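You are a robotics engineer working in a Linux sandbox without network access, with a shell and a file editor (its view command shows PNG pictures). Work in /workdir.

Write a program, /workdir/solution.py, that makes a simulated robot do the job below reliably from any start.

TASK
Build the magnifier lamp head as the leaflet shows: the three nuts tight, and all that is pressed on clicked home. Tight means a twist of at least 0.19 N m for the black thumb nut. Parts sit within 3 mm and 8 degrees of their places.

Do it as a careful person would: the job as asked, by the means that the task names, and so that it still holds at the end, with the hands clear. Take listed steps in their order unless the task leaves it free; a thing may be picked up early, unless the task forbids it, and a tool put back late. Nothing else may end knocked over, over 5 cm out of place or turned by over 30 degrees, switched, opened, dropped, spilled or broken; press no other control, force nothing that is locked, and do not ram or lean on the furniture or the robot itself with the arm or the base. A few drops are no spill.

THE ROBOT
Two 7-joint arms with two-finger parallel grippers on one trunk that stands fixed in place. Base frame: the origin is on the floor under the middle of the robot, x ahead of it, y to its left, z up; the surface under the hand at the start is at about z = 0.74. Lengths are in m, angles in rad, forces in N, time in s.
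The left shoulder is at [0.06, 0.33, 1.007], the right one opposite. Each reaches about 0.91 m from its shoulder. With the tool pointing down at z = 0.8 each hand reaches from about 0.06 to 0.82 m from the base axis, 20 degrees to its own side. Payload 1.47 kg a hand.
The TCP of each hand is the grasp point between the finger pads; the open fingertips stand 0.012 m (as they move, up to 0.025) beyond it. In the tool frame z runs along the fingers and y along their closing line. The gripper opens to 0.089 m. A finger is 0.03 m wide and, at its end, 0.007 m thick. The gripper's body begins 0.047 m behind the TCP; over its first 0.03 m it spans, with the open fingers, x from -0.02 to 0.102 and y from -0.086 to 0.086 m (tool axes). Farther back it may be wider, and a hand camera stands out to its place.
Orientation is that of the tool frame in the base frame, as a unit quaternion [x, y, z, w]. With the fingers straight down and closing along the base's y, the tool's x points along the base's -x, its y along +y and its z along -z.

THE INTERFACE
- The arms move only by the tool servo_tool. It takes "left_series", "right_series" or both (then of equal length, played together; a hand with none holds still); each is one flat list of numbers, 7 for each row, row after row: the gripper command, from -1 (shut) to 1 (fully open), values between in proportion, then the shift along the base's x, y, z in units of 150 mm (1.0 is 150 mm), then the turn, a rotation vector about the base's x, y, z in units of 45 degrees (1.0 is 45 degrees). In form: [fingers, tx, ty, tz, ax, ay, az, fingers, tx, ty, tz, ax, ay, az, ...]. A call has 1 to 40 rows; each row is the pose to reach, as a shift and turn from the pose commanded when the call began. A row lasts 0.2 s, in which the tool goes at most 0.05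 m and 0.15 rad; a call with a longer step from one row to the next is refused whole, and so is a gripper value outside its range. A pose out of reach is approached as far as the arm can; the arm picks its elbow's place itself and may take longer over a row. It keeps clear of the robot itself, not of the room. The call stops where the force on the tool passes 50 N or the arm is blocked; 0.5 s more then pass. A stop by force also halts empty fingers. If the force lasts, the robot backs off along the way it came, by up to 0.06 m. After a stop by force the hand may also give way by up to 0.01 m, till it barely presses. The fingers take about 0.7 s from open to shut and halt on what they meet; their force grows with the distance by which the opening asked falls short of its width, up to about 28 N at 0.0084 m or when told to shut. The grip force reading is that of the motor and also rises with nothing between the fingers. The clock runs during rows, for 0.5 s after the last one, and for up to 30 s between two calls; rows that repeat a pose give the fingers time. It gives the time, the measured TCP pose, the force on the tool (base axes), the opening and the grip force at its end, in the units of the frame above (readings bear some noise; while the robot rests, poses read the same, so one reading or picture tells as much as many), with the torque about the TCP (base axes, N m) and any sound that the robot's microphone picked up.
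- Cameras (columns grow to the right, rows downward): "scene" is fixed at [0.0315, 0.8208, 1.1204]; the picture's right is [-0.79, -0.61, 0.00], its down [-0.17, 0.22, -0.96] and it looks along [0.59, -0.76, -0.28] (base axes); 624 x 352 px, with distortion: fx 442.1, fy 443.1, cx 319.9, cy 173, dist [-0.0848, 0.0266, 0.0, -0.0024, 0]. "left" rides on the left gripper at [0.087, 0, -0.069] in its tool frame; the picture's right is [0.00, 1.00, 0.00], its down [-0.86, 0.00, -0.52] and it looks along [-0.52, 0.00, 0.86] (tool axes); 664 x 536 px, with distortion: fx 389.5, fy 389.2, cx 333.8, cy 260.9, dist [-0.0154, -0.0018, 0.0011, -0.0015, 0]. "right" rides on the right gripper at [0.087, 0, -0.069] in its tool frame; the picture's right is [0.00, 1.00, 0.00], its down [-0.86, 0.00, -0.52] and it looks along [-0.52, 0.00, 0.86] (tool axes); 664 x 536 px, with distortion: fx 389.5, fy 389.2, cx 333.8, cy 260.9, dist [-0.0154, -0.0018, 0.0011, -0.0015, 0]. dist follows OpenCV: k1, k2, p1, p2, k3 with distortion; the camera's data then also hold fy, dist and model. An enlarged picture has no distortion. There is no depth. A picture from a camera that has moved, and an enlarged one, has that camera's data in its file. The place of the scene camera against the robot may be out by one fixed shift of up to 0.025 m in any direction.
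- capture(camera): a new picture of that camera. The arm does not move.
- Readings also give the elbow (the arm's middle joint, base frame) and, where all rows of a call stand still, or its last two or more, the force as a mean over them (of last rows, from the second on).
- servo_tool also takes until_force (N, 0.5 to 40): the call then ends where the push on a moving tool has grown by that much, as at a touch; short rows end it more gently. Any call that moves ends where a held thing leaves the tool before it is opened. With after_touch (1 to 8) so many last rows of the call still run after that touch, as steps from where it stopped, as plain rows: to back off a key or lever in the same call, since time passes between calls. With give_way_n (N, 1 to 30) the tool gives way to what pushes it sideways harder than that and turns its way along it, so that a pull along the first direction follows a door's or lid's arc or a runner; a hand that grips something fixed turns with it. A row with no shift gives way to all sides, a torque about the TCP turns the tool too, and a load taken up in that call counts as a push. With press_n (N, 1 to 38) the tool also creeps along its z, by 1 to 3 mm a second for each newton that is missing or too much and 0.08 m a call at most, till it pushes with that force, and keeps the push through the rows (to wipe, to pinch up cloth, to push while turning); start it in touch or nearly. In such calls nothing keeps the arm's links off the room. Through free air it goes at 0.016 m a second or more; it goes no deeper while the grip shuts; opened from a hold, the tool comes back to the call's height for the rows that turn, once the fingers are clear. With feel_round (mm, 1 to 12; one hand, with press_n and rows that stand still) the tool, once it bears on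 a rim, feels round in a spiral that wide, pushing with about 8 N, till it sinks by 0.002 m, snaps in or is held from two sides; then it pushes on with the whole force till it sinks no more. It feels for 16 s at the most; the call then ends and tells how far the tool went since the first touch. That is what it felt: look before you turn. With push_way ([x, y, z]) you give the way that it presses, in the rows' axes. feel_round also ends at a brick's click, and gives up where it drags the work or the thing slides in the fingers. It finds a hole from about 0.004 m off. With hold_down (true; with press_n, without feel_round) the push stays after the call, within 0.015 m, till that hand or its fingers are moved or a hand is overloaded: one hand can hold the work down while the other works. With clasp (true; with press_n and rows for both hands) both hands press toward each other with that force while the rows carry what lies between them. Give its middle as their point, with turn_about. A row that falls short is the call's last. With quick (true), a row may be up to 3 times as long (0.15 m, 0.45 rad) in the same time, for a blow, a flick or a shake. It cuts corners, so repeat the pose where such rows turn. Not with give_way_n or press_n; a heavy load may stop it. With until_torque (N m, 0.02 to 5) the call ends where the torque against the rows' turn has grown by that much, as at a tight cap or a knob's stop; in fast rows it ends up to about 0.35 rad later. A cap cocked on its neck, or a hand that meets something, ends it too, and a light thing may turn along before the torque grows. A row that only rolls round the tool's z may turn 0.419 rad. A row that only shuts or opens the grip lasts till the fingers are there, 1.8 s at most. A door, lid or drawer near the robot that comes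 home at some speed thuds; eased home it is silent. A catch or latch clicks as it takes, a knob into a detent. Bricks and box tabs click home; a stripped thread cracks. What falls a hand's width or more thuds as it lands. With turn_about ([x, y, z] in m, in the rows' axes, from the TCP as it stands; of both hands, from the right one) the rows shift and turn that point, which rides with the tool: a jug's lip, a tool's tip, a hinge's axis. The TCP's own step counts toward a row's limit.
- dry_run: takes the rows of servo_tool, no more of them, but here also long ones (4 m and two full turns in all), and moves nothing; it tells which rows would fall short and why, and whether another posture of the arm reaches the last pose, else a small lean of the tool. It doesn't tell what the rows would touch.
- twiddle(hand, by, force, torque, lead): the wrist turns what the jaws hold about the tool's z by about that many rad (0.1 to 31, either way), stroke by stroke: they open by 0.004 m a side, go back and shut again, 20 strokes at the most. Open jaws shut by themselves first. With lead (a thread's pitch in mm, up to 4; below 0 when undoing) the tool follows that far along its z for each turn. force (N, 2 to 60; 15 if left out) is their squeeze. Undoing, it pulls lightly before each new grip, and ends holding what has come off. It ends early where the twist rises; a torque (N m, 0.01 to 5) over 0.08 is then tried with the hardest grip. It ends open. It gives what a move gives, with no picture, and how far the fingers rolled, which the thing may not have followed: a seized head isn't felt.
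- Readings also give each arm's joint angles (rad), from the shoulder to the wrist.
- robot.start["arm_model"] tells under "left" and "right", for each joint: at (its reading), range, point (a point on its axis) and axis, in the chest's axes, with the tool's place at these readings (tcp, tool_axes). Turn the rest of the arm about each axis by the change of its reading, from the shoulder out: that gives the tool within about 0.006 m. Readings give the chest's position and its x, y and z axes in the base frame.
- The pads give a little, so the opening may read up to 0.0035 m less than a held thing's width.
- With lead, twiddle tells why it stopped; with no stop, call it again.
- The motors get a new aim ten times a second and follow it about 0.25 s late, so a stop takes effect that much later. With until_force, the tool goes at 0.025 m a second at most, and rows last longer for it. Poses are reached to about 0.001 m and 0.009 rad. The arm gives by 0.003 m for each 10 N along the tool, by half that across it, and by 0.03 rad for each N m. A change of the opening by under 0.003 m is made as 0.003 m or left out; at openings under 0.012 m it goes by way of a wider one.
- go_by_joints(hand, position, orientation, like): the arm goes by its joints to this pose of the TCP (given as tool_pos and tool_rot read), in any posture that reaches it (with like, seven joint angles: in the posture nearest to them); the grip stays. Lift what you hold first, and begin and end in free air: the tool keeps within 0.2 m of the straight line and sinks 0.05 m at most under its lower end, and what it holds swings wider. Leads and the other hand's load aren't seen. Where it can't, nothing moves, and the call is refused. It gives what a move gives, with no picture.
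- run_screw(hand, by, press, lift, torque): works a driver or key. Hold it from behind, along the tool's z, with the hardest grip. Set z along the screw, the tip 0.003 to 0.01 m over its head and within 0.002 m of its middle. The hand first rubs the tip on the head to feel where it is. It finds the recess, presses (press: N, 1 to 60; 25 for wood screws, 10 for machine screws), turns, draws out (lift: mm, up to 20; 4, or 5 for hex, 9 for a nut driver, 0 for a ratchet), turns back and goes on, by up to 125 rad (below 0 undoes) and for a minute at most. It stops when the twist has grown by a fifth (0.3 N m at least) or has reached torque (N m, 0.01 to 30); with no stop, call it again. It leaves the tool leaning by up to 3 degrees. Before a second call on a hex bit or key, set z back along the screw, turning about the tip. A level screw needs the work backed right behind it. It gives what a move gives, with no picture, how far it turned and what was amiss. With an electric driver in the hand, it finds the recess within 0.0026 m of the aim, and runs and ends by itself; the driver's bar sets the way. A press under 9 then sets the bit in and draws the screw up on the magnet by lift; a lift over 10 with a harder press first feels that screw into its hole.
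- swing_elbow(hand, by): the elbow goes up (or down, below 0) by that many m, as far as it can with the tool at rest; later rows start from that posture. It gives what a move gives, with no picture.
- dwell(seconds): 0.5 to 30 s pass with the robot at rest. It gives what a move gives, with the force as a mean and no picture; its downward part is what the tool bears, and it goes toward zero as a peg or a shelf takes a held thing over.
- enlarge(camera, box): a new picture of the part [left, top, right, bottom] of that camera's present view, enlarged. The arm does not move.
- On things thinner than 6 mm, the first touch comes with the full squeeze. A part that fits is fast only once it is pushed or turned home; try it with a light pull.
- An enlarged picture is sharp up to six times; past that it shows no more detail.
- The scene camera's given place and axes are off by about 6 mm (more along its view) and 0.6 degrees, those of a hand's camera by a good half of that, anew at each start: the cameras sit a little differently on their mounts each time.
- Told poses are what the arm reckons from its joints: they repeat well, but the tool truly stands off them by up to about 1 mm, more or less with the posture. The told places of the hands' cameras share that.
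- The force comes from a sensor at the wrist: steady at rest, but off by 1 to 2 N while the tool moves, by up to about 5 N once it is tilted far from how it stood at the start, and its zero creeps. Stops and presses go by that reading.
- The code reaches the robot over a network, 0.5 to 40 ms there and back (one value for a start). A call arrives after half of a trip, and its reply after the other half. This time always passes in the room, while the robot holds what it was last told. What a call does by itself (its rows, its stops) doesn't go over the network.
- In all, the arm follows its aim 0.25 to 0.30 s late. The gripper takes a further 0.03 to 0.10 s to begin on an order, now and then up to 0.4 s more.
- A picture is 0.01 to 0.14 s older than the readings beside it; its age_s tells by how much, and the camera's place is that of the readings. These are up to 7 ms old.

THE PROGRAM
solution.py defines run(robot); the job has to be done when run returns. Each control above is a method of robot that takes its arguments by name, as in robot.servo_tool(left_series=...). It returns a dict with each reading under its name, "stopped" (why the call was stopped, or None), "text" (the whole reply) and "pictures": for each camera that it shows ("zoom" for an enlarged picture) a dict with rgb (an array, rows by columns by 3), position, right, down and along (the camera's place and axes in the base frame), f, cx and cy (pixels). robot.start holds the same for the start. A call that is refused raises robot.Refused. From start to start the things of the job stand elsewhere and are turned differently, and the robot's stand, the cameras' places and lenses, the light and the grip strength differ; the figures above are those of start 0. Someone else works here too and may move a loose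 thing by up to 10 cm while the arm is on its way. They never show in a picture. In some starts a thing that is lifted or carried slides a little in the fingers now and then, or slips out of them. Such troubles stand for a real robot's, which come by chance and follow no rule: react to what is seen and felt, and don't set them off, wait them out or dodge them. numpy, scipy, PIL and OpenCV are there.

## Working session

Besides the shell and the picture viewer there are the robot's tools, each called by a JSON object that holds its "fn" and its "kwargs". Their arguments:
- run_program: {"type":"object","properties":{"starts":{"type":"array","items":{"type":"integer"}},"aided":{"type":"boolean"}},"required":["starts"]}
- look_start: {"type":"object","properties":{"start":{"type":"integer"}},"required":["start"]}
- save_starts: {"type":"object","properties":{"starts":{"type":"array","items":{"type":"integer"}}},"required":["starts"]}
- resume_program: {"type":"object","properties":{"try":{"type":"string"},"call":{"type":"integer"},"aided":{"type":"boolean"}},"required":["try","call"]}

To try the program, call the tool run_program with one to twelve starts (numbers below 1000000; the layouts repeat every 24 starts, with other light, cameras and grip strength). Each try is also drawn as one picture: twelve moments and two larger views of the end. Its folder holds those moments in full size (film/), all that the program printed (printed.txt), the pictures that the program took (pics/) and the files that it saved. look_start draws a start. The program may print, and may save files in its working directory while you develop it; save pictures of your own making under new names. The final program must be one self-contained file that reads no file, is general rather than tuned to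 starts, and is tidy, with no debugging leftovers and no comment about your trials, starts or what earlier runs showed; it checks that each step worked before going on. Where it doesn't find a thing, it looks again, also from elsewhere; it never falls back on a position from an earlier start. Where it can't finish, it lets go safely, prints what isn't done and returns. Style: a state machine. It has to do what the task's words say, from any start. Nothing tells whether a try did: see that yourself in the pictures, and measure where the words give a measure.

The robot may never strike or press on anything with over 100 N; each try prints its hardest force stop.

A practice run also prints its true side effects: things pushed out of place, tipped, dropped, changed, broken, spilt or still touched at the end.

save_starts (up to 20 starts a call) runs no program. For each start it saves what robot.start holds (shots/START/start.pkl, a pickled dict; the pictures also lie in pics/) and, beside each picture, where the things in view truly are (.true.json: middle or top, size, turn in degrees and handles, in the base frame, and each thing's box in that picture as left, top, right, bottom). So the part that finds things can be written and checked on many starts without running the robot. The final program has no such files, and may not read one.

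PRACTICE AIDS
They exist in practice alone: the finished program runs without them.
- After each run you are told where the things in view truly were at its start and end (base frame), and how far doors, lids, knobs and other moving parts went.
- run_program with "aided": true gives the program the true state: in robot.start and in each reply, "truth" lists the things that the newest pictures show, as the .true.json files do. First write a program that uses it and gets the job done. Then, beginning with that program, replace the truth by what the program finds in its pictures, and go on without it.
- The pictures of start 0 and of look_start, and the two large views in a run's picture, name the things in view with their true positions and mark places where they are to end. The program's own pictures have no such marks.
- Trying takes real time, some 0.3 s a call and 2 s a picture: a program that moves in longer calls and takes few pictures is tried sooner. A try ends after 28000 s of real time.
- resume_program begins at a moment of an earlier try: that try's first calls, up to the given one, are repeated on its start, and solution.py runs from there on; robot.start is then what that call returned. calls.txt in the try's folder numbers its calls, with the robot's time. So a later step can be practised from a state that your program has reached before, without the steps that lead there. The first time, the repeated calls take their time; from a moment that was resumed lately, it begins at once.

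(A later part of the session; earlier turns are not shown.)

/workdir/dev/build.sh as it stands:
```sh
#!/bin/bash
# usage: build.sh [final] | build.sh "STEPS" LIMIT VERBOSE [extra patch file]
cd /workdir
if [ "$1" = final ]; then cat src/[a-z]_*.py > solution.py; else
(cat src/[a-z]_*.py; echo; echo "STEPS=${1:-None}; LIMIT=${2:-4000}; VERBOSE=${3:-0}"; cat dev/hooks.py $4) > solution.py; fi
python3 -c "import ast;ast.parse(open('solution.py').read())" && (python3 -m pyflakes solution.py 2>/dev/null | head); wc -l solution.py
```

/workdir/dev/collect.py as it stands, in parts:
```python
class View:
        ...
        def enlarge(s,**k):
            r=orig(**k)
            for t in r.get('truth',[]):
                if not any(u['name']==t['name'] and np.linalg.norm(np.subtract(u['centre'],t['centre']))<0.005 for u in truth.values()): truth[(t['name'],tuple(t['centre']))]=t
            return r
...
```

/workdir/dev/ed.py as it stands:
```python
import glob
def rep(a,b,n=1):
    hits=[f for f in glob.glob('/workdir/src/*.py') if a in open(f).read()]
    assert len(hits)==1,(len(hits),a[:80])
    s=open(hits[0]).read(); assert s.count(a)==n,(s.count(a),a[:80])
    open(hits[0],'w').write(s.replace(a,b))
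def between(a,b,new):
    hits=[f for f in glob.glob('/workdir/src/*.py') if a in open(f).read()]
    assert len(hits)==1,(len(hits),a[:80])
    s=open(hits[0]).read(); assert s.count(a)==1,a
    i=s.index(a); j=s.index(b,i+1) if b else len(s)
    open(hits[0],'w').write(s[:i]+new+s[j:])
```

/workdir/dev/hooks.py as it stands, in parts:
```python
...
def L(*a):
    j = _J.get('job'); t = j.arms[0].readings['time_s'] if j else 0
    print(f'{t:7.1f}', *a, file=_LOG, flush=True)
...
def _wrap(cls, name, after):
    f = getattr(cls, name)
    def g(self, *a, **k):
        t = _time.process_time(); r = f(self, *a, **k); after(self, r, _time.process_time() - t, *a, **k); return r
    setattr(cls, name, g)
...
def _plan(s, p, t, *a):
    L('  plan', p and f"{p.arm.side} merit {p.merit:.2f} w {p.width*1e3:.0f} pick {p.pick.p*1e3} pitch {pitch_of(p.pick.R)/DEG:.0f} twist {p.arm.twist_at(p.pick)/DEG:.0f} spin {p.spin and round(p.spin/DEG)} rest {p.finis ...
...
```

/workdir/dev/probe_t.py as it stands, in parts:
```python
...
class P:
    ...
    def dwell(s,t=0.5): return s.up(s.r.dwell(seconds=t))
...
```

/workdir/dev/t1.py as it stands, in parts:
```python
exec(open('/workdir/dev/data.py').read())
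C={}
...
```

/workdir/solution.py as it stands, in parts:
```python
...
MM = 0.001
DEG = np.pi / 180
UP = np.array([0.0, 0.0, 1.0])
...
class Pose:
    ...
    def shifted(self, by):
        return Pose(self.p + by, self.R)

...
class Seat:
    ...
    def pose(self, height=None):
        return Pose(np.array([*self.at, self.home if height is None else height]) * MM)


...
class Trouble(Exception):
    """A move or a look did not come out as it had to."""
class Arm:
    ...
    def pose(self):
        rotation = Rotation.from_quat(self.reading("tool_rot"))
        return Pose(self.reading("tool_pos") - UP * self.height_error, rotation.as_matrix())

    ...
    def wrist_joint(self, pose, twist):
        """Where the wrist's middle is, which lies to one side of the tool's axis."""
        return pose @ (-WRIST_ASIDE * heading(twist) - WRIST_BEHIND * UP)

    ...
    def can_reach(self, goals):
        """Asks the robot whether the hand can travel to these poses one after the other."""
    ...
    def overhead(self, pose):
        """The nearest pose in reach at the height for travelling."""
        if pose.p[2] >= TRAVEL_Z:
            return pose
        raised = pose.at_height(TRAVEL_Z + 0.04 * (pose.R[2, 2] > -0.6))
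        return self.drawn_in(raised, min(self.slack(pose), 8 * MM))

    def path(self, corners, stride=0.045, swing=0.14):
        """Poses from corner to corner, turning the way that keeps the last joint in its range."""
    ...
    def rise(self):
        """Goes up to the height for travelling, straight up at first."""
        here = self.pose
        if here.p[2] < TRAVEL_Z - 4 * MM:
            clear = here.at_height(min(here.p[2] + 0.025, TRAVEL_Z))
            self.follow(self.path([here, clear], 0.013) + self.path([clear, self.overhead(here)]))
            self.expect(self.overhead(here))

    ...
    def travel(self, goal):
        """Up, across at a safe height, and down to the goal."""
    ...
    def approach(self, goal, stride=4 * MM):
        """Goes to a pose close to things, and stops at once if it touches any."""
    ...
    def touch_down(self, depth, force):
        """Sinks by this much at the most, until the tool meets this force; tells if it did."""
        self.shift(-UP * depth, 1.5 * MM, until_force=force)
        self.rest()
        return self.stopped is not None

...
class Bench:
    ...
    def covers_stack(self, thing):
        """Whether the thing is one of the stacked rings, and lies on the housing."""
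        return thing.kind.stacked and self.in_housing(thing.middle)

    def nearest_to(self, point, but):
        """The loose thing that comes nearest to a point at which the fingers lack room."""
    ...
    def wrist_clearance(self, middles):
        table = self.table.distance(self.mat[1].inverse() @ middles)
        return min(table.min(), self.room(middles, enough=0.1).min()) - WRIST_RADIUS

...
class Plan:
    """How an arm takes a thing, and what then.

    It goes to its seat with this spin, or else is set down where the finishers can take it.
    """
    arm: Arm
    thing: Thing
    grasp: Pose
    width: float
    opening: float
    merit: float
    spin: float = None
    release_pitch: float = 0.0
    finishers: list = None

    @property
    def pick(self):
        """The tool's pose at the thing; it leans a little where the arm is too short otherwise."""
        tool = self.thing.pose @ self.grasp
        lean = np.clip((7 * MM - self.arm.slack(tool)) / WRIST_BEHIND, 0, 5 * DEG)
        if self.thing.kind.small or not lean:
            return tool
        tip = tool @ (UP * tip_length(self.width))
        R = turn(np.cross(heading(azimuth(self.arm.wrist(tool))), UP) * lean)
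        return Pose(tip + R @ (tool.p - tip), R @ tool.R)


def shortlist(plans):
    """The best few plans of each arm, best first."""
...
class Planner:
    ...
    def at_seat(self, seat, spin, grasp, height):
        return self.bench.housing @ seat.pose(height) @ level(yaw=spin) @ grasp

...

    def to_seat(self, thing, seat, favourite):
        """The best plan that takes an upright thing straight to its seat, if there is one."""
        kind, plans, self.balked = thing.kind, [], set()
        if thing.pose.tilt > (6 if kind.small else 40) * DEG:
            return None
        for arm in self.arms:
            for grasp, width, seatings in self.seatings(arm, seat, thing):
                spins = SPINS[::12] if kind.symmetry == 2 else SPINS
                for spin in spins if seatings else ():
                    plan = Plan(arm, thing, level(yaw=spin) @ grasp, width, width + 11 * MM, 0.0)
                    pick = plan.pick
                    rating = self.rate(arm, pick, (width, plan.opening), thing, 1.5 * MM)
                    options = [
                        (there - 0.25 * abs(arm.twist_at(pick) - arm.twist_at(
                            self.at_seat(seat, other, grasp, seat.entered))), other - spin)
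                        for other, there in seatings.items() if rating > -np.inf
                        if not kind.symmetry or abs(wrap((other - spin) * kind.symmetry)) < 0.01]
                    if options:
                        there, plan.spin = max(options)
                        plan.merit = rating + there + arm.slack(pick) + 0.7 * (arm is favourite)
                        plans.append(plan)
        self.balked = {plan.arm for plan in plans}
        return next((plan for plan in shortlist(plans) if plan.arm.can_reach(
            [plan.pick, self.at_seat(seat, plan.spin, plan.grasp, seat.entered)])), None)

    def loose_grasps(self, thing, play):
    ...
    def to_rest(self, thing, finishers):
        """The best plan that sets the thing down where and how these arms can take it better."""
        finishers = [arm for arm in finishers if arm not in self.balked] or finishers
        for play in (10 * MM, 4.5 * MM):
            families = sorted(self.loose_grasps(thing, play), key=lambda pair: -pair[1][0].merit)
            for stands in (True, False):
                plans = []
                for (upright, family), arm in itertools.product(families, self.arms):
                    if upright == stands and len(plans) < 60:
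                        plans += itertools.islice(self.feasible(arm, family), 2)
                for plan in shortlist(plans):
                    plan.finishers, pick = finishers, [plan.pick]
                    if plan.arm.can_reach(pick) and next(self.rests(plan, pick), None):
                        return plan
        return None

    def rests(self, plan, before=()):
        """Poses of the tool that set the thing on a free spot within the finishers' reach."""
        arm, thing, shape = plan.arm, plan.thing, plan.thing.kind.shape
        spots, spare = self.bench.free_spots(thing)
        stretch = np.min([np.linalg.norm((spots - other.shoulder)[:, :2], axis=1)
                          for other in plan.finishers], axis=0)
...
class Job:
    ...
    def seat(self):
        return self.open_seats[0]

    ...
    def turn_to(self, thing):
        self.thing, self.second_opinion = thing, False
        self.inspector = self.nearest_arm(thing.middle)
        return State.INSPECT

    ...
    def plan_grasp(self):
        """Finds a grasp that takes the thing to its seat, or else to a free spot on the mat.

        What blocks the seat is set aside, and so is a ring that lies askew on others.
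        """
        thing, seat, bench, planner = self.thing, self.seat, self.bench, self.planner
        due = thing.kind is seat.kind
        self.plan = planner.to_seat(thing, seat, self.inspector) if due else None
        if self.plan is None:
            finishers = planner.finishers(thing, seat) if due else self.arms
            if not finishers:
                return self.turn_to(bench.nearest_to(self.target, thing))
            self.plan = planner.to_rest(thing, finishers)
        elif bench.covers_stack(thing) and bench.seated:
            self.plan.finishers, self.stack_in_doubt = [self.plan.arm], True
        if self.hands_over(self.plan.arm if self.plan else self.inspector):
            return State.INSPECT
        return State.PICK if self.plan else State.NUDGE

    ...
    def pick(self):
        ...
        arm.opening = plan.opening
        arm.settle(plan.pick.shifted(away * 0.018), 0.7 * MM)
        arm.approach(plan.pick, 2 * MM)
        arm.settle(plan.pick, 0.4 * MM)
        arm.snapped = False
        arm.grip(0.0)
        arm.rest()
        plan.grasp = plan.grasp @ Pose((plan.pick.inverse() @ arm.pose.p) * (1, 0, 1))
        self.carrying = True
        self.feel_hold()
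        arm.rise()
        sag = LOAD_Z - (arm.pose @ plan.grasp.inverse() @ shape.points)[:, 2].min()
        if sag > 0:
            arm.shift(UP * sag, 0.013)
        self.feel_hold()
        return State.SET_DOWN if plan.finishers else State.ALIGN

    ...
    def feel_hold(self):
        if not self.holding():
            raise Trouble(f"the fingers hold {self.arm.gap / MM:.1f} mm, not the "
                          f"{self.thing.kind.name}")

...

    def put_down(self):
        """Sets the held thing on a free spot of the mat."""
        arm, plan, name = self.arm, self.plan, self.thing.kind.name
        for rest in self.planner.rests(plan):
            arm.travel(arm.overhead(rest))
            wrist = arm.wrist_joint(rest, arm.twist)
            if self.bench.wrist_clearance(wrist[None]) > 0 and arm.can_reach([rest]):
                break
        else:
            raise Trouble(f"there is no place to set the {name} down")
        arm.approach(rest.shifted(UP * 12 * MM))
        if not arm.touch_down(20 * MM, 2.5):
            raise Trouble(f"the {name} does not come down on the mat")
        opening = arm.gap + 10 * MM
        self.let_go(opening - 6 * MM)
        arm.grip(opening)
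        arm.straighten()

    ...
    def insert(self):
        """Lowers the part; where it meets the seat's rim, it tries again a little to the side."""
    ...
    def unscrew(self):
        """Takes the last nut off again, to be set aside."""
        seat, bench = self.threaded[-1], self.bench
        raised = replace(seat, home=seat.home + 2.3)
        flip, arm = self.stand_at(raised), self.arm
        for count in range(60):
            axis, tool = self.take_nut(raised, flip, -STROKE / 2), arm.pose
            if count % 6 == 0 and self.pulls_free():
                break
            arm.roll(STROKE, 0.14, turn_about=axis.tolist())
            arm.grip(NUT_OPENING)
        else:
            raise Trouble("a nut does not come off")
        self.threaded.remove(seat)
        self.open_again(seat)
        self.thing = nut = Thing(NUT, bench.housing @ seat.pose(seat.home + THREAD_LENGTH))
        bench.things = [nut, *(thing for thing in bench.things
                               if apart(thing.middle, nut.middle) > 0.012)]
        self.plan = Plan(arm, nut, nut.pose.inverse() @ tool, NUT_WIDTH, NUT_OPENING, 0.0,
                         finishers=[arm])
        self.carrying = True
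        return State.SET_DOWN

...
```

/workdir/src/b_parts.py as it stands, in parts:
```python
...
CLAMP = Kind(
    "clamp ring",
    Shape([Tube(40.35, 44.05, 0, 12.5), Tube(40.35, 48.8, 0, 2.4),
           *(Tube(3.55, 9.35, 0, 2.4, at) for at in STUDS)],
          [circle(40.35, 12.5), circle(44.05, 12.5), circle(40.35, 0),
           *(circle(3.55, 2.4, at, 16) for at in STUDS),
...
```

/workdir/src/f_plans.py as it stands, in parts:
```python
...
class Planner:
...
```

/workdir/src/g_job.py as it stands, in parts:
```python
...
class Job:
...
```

```bash
cd /workdir; sed -n 95,252p src/b_parts.py
```

```text
@dataclass(frozen=True)
class Ring:
    """The wall of a part that is pinched: the pads touch it as if it were this thick."""
    radius: float
    thickness: float
    bottom: float
    top: float

    def holds(self, up):
        patch = np.array([(self.radius, y, z) for y in (-12, 0, 12)
                          for z in np.linspace(self.bottom, self.top, 6)]) * MM
        return [Hold(heading(spin), self.thickness * MM, level(yaw=spin) @ patch, self.bottom * MM)
                for spin in np.arange(24) * 15 * DEG]

    def reach(self, corner):
        return self.thickness * MM, np.array([corner[0], self.radius, corner[1]]) * MM


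class Fixing(enum.Enum):
    LAID = enum.auto()
    SCREWED = enum.auto()
    PRESSED = enum.auto()
    PRESSED_BY_BOTH = enum.auto()


@dataclass(frozen=True, eq=False)
class Kind:
    """A kind of part.

    symmetry: how many turns about its z look and fit alike; 0 for a round part.
    grips: ways to hold it while it is put in, as the tool's pitch in degrees and the x and z
    of the fingertips' low corner on the part.
    straddle: the opening of the fingers while they press on its top.
    """
    name: str
    shape: Shape
    paint: Paint
    body: object
    symmetry: int
    grips: tuple
    fixing: Fixing
    straddle: float = 0.0
    letting_go: float = 6 * MM

    @property
    def small(self):
        return self.shape.radius < 0.03

    @property
    def wide(self):
        return self.shape.radius > 0.1

    @property
    def stacked(self):
        """Whether it is one of the rings that lie loose on each other until the nuts hold them."""
        return self.fixing is Fixing.LAID


def bulb(name, paint):
    shape = Shape([Tube(0, 9, 0, 18.1)], [circle(6, 18.1, count=24)],
                  lathed((7.8, 0), (9, 1.2), (9, 17.05), (7.95, 18.1), (3, 18.5)))
    grips = (0, -10.5, 9), (0, -21.5, 9), (10, -21, 8), (20, -15, 8)
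    return Kind(name, shape, paint, Round(9, 1.2, 17.5), 0, grips, Fixing.PRESSED)


CUSHION = Kind(
    "cushion ring",
    Shape([Tube(39.4, 45.1, 0, 9)], [circle(39.4, 9), circle(39.4, 0)],
          lathed((43.8, 0), (45.08, 1.3), (45.08, 8), (44.1, 9))),
    BLACK, Ring(40.5, 7.6, 0, 9), 0, ((0, -16, 3.3),), Fixing.LAID)
LENS = Kind(
    "magnifier lens",
    Shape([Tube(40.3, 45.07, 0, 15), Tube(0, 45, 0, 4)], [circle(40.3, 15), circle(45.07, 15)],
          lathed((45.07, 1.5), (45.07, 15))),
    PALE, Ring(41, 6.7, 4, 15), 0, ((0, -16, 8),), Fixing.LAID)
CLAMP = Kind(
    "clamp ring",
    Shape([Tube(40.35, 44.05, 0, 12.5), Tube(40.35, 48.8, 0, 2.4),
           *(Tube(3.55, 9.35, 0, 2.4, at) for at in STUDS)],
          [circle(40.35, 12.5), circle(44.05, 12.5), circle(40.35, 0),
           *(circle(3.55, 2.4, at, 16) for at in STUDS),
           *(circle(9.35, 2.4, at, 12, (angle - 80, angle + 80))
             for at, angle in zip(STUDS, (0, 120, 240)))]),
    Paint(178, 16, (0.35, 1)), Ring(40.6, 5.6, 2.4, 12.5), 3, ((0, -16, 5),), Fixing.LAID)
NUT = Kind(
    "thumb nut",
    Shape([Tube(0, 12.33, 4.1, 14), Tube(0, 7.33, 0, 4.2)],
          [circle(3.23, 14, count=12), circle(7.33, 0, count=16), circle(12.33, 14, count=24),
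           circle(12.33, 4.1, count=24)],
          lathed((7.33, 0), (12.33, 4.1), (12.33, 14))),
    BLACK, Round(12.2, 4.1, 14), 0, ((0, -16, 7),), Fixing.SCREWED)
YELLOW_BULB = bulb("yellow bulb unit", Paint(49, 11, (0.35, 1)))
PURPLE_BULB = bulb("purple bulb unit", Paint(265, 22, (0.2, 1)))
FUSE = Kind(
    "fuse",
    Shape([Block((-5.05, -9, 0), (5.05, 9, 19))],
          [circle(1.5, 19, (0, y), 10) for y in (-5, 5)], rounded_box(10.1, 18, 19, 1.2)),
    Paint(-6, 17, (0.3, 1)), Box((10.1, 18, 19)), 2,
    ((0, -16, 10), (15, -9, 9.5), (25, -8, 9), (35, -7, 8.5)), Fixing.PRESSED)
DRIVER = Kind(
    "lamp driver",
    Shape([Block((-13.05, -16, 0), (13.05, 16, 21.2))],
          [segment((-8, y + side, 21.2), (8, y + side, 21.2), 4)
           for y in (-9, -3, 3, 9) for side in (-1.1, 1.1)], rounded_box(26.1, 32, 21.2, 1.4)),
    Paint(123, 27, (0.22, 1)), Box((26.1, 32, 21.2)), 2,
    ((0, -16, 11), (15, -11, 9), (25, -10, 8.5)), Fixing.PRESSED)
HOOD = Kind(
    "neck hood",
    Shape([Block((-37.4, -24.5, 0), (37.4, 24.5, 26)), Tube(0, 2.4, 0, 36.4)],
          [rectangle(37.4, 24.5, 26, count=12), rectangle(37.4, 24.5, 0, count=8)]),
    PALE, Box((74.8, 49, 26)), 2, ((0, -16, 12), (15, -14, 9), (25, -12, 7), (35, -10, 6)),
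    Fixing.PRESSED, straddle=18 * MM)
KNOB = Kind(
    "dimmer knob",
    Shape([Tube(0, 9, 0, 15.4), Tube(0, 10.64, 0, 13.8)],
          [circle(9, 15.4, count=12), circle(10.64, 13.8, count=24), circle(2.6, 0, count=16)],
          lathed((10.9, 0), (10.64, 13.8), (9, 15.4))),
    Paint(22, 8, (0.6, 1)), Round(10.7, 0.5, 14), 0,
    ((0, -16, 5), (15, -9, 3), (25, -7, 2.5), (35, -6, 2)), Fixing.PRESSED)
DIFFUSER = Kind(
    "diffuser ring",
    Shape([Tube(76, 79, 6, 19), Tube(76, 105, 6, 9), Tube(102, 105, 0, 9)],
          [circle(76, 19, count=72), circle(76, 6, count=72)],
          lathed((105, 0), (105, 7.8), (104, 9))),
    PALE, Ring(76.8, 4.2, 9, 19), 0, ((0, -16, 11.5),), Fixing.PRESSED_BY_BOTH)


@dataclass(frozen=True, eq=False)
class Seat:
    """A part's place in the housing.

    Its foot first meets something at the height mouth, has surely gone in below the height
    entered, and ends at the height home.
    """
    kind: Kind
    at: tuple
    mouth: float
    entered: float
    home: float

    @property
    def clear_at(self):
        """The height down to which the fingers have to be able to bring it."""
        return self.home if self.kind.fixing is Fixing.PRESSED else self.entered

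    def pose(self, height=None):
        return Pose(np.array([*self.at, self.home if height is None else height]) * MM)


LEAFLET = [Seat(CUSHION, (0, 0), 19.8, 18, 8), Seat(LENS, (0, 0), 19.8, 18.6, 17),
           Seat(CLAMP, (0, 0), 46, 36, 32), *(Seat(NUT, at, 46, 43, 34.8) for at in STUDS),
           *(Seat(YELLOW_BULB, at, 16, 14.7, 8) for at in SOCKETS[:3]),
           *(Seat(PURPLE_BULB, at, 16, 14.7, 8) for at in SOCKETS[3:]),
           Seat(FUSE, FUSE_BAY, 14, 11.5, 8), Seat(DRIVER, DRIVER_BAY, 14, 11.5, 8),
           Seat(HOOD, HOOD_SEAT, 30, 15, 8.6), Seat(KNOB, HOOD_SEAT, 44.4, 42, 36),
           Seat(DIFFUSER, (0, 0), 28, 26, 22)]
KINDS = list(dict.fromkeys(seat.kind for seat in LEAFLET))
```

```bash
cd /workdir; cat > /tmp/e1.py <<'EOF'
import sys; sys.path.insert(0,'/workdir/dev')
from ed import *
rep('''    It goes to its seat with this spin, or else is set down where the finishers can take it.
    """
''','''    It goes to its seat with this spin, or else is set down where the finishers can take it.
    Once it is held, the tool's pose at the taking and the attempts to set it down are noted.
    """
''')
rep('''    finishers: list = None

''','''    finishers: list = None
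    taken_at: Pose = None
    attempts: int = 0

''')
rep('''    def to_seat(self, thing, seat, favourite):
        """The best plan that takes an upright thing straight to its seat, if there is one."""
        kind, plans, self.balked = thing.kind, [], set()
        if thing.pose.tilt > (6 if kind.small else 40) * DEG:
            return None
''','''    def upright_plans(self, thing, seat, favourite):
        """The best few plans that take an upright thing as it has to be held at its seat."""
        kind, plans = thing.kind, []
        if thing.pose.tilt > (6 if kind.small else 40) * DEG:
            return []
''')
rep('''        self.balked = {plan.arm for plan in plans}
        return next((plan for plan in shortlist(plans) if plan.arm.can_reach(
            [plan.pick, self.at_seat(seat, plan.spin, plan.grasp, seat.entered)])), None)
''','''        return list(shortlist(plans))

    def to_seat(self, thing, seat, favourite):
        """The best plan that takes the thing straight to its seat, if there is one."""
        plans = self.upright_plans(thing, seat, favourite)
        self.balked = {plan.arm for plan in plans}
        return next((plan for plan in plans if plan.arm.can_reach(
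            [plan.pick, self.at_seat(seat, plan.spin, plan.grasp, seat.entered)])), None)

    def off_stack(self, thing, seat, favourite):
        """The best plan that takes a ring off the others to a free spot, if there is one."""
        plans = self.upright_plans(thing, seat, favourite)
        return next(filter(self.has_rest, (replace(plan, finishers=[plan.arm]) for plan in plans)),
                    None)
''')
rep('''                for plan in shortlist(plans):
                    plan.finishers, pick = finishers, [plan.pick]
                    if plan.arm.can_reach(pick) and next(self.rests(plan, pick), None):
                        return plan
        return None
''','''                for plan in shortlist(plans):
                    plan.finishers = finishers
                    if self.has_rest(plan):
                        return plan
        return None

    def has_rest(self, plan):
        """Whether the arm can take the thing, and then bring it to a free spot."""
        pick = [plan.pick]
        return plan.arm.can_reach(pick) and next(self.rests(plan, pick), None) is not None
''')
rep('''        self.plan = planner.to_seat(thing, seat, self.inspector) if due else None
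        if self.plan is None:
            finishers = planner.finishers(thing, seat) if due else self.arms
            if not finishers:
                return self.turn_to(bench.nearest_to(self.target, thing))
            self.plan = planner.to_rest(thing, finishers)
        elif bench.covers_stack(thing) and bench.seated:
            self.plan.finishers, self.stack_in_doubt = [self.plan.arm], True
''','''        self.plan = planner.to_seat(thing, seat, self.inspector) if due else None
        if self.plan is None:
            finishers = planner.finishers(thing, seat) if due else self.arms
            if not finishers:
                return self.turn_to(bench.nearest_to(self.target, thing))
            self.plan = planner.to_rest(thing, finishers)
        elif bench.covers_stack(thing) and bench.seated:
            self.plan = planner.off_stack(thing, seat, self.inspector) or self.plan
            self.stack_in_doubt = True
''')
rep('''        self.carrying = True
        self.feel_hold()
        arm.rise()
''','''        plan.taken_at, self.carrying = arm.pose, True
        self.feel_hold()
        arm.rise()
''')
rep('''    def put_down(self):
        """Sets the held thing on a free spot of the mat."""
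        arm, plan, name = self.arm, self.plan, self.thing.kind.name
        for rest in self.planner.rests(plan):
            arm.travel(arm.overhead(rest))
            wrist = arm.wrist_joint(rest, arm.twist)
            if self.bench.wrist_clearance(wrist[None]) > 0 and arm.can_reach([rest]):
                break
        else:
            raise Trouble(f"there is no place to set the {name} down")
        arm.approach(rest.shifted(UP * 12 * MM))
        if not arm.touch_down(20 * MM, 2.5):
            raise Trouble(f"the {name} does not come down on the mat")
''','''    def carry_to_rest(self):
        """Carries the held thing over a free spot, and gives the pose that sets it down there.

        After two attempts other spots are tried, and at last the place that it was taken from.
        """
        arm, plan = self.arm, self.plan
        plan.attempts += 1
        for rest in itertools.islice(self.planner.rests(plan), 3 * max(plan.attempts - 2, 0), None):
            arm.travel(arm.overhead(rest))
            wrist = arm.wrist_joint(rest, arm.twist)
            if self.bench.wrist_clearance(wrist[None]) > 0 and arm.can_reach([rest]):
                return rest
        if plan.attempts == 1:
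            raise Trouble(f"there is no place to set the {self.thing.kind.name} down")
        arm.travel(arm.overhead(plan.taken_at))
        return plan.taken_at.shifted(UP * 4 * MM)

    def put_down(self):
        """Sets the held thing down, gently."""
        arm = self.arm
        arm.approach(self.carry_to_rest().shifted(UP * 12 * MM))
        if not arm.touch_down(20 * MM, 2.5):
            raise Trouble(f"the {self.thing.kind.name} does not come down on the mat")
''')
rep('''                         finishers=[arm])
        self.carrying = True''','''                         finishers=[arm], taken_at=tool)
        self.carrying = True''')
EOF
python3 /tmp/e1.py && dev/build.sh final && awk 'length>100' solution.py
cat > /tmp/probe.py <<'EOF'
import numpy as np
def show(tag, robot, side):
    r = robot.enlarge(camera=side, box=[0, 0, 664, 536])
    print(tag, r.get('time_s'), ' | '.join(f"{t['name'][:7]} {np.round(np.array(t['centre'])*1e3,1)} T{t.get('tilt')}" for t in r.get('truth', []) if any(k in t['name'] for k in ('lens', 'clamp', 'cushion', 'housing'))))
def run(robot):
    s = robot.start
    side = 'left' if s['left_finger_gap'] < 0.03 else 'right'
    print(side, s[side + '_tool_pos'], s['time_s'])
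    show('start', robot, side)
    for i in range(3):
        robot.dwell(seconds=2.0); show('dwell', robot, side)
    for i in range(6):
        r = robot.servo_tool(**{side + '_series': [-1, 0, 0, -0.6 / 150, 0, 0, 0]})
        print(r[side + '_tool_pos'], r[side + '_contact_force'])
        show('down', robot, side)
EOF
cp /tmp/probe.py solution.py
```

```text
2699 solution.py
```

{"fn": "resume_program", "kwargs": {"try": "051_start80", "call": 364, "aided": true}}

```text
start 80: the program ran to its end; ended at 458 s after 19 calls; force stops 0; side effects: lamp nut1 is still touched; picture: runs/052_start80/film.png
truly, at the start (base frame, m): cushion ring middle [0.746, -0.273, 0.754], turned -90.0 degrees; magnifier lens middle [0.497, -0.283, 0.757], turned -24.0 degrees; clamp ring middle [0.741, -0.133, 0.756], turned -90.0 degrees; black thumb nut middle [0.473, 0.02, 0.747], turned 141.0 degrees; black thumb nut middle [0.626, -0.322, 0.757], turned -40.0 degrees; black thumb nut middle [0.644, -0.157, 0.757], turned 68.0 degrees; yellow bulb unit middle [0.539, 0.197, 0.759], turned -90.0 degrees; yellow bulb unit middle [0.539, 0.362, 0.759], turned 54.0 degrees; yellow bulb unit middle [0.468, 0.326, 0.749], turned 91.0 degrees; purple bulb unit middle [0.476, 0.283, 0.749], turned -104.0 degrees; purple bulb unit middle [0.628, 0.477, 0.749], turned 125.0 degrees; purple bulb unit middle [0.499, 0.377, 0.759], turned -47.0 degrees; lamp driver middle [0.566, -0.136, 0.76], turned -33.0 degrees; red plug-in fuse middle [0.641, -0.235, 0.755], turned -127.0 degrees; neck hood middle [0.769, 0.137, 0.768], turned -90.0 degrees; dimmer knob middle [0.769, -0.021, 0.758], turned -90.0 degrees
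truly, at the end (base frame, m): cushion ring middle [0.606, 0.057, 0.762], turned -62.0 degrees; magnifier lens middle [0.601, 0.053, 0.776], turned 6.0 degrees; clamp ring middle [0.617, 0.058, 0.789], turned -90.0 degrees; black thumb nut middle [0.473, 0.02, 0.747], turned 141.0 degrees; black thumb nut middle [0.666, 0.058, 0.803], turned -10.0 degrees; black thumb nut middle [0.644, -0.157, 0.757], turned 68.0 degrees; yellow bulb unit middle [0.539, 0.197, 0.759], turned -90.0 degrees; yellow bulb unit middle [0.539, 0.362, 0.759], turned 54.0 degrees; yellow bulb unit middle [0.468, 0.326, 0.749], turned 91.0 degrees; purple bulb unit middle [0.476, 0.283, 0.749], turned -104.0 degrees; purple bulb unit middle [0.628, 0.477, 0.749], turned 125.0 degrees; purple bulb unit middle [0.499, 0.377, 0.759], turned -47.0 degrees; lamp driver middle [0.566, -0.136, 0.76], turned -33.0 degrees; red plug-in fuse middle [0.641, -0.235, 0.755], turned -127.0 degrees; neck hood middle [0.769, 0.137, 0.768], turned -90.0 degrees; dimmer knob middle [0.769, -0.021, 0.758], turned -90.0 degrees
left [0.6672, 0.0582, 0.8311] 446.1
start None cushion [606.  57. 762.] T0 | magnifi [601.  53. 776.] T4 | clamp r [617.  58. 789.] T4
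dwell None cushion [606.  57. 762.] T0 | magnifi [601.  53. 776.] T4 | clamp r [617.  58. 789.] T4
dwell None cushion [606.  57. 762.] T0 | magnifi [601.  53. 776.] T4 | clamp r [617.  58. 789.] T4
dwell None cushion [606.  57. 762.] T0 | magnifi [601.  53. 776.] T4 | clamp r [617.  58. 789.] T4
[0.6672, 0.0584, 0.8301] [-0.2, 0.3, 0.1]
down None cushion [606.  57. 762.] T0 | magnifi [601.  53. 776.] T4 | clamp r [617.  58. 789.] T4
[0.6672, 0.0584, 0.8301] [-0.1, 0.4, 0.1]
down None cushion [606.  57. 762.] T0 | magnifi [601.  53. 776.] T4 | clamp r [617.  58. 789.] T4
[0.6674, 0.0585, 0.8291] [-0.5, 0.5, 0.2]
down None cushion [606.  57. 762.] T0 | magnifi [601.  53. 776.] T4 | clamp r [617.  58. 789.] T4
[0.6674, 0.0585, 0.8291] [-0.5, 0.4, 0.2]
down None cushion [606.  57. 762.] T0 | magnifi [601.  53. 776.] T4 | clamp r [617.  58. 789.] T4
[0.6672, 0.0585, 0.828] [-0.2, 0.4, 0.3]
down None cushion [606.  57. 762.] T0 | magnifi [601.  53. 776.] T4 | clamp r [617.  58. 789.] T4
[0.6672, 0.0585, 0.8281] [-0.2, 0.3, 0.2]
down None cushion [606.  57. 762.] T0 | magnifi [601.  53. 776.] T4 | clamp r [617.  58. 789.] T4
```

```bash
cd /workdir; dev/build.sh final
```

```text
2699 solution.py
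```

```bash
cd /workdir; cat > /tmp/patch1.py <<'EOF'
ASKEW = {2: {1: (5, 4)}, 5: {1: (-5, -4)}, 9: {1: (-5, 4)}, 12: {1: (4, -5)}, 14: {1: (-6, 0)}, 16: {1: (0, 6)}, 19: {1: (-4, -5)}, 3: {1: (-5, -4)}, 11: {1: (-5, -4)}, 13: {1: (-5, -4)}}
BLIND = {2: 1, 5: 1, 9: 1, 12: 1, 14: 1, 16: 1, 19: 1, 3: 1, 11: 1, 13: 1}
NOREST = {3: 2}
_rests = Planner.rests
def _nr(s, plan, before=()):
    if not before and NOREST.get(_J['start'], 0) and plan.thing.kind is CLAMP:
        NOREST[_J['start']] -= 1; L('  FAULT no rests'); return iter(())
    return _rests(s, plan, before)
Planner.rests = _nr
_wrap(Planner, 'off_stack', lambda s, p, t, *a: (L('  off_stack'), _plan(s, p, t)))
_ji = Job.__init__
def _ji2(s, r): _ji(s, r); s.twists_due = []
Job.__init__ = _ji2
EOF
cat dev/stackfaults.py >> /tmp/patch1.py; cp /tmp/patch1.py dev/stackfaults2.py; dev/build.sh "[0,1,2,3,4]" 2600 0 /tmp/patch1.py
```

```text
2879 solution.py
```

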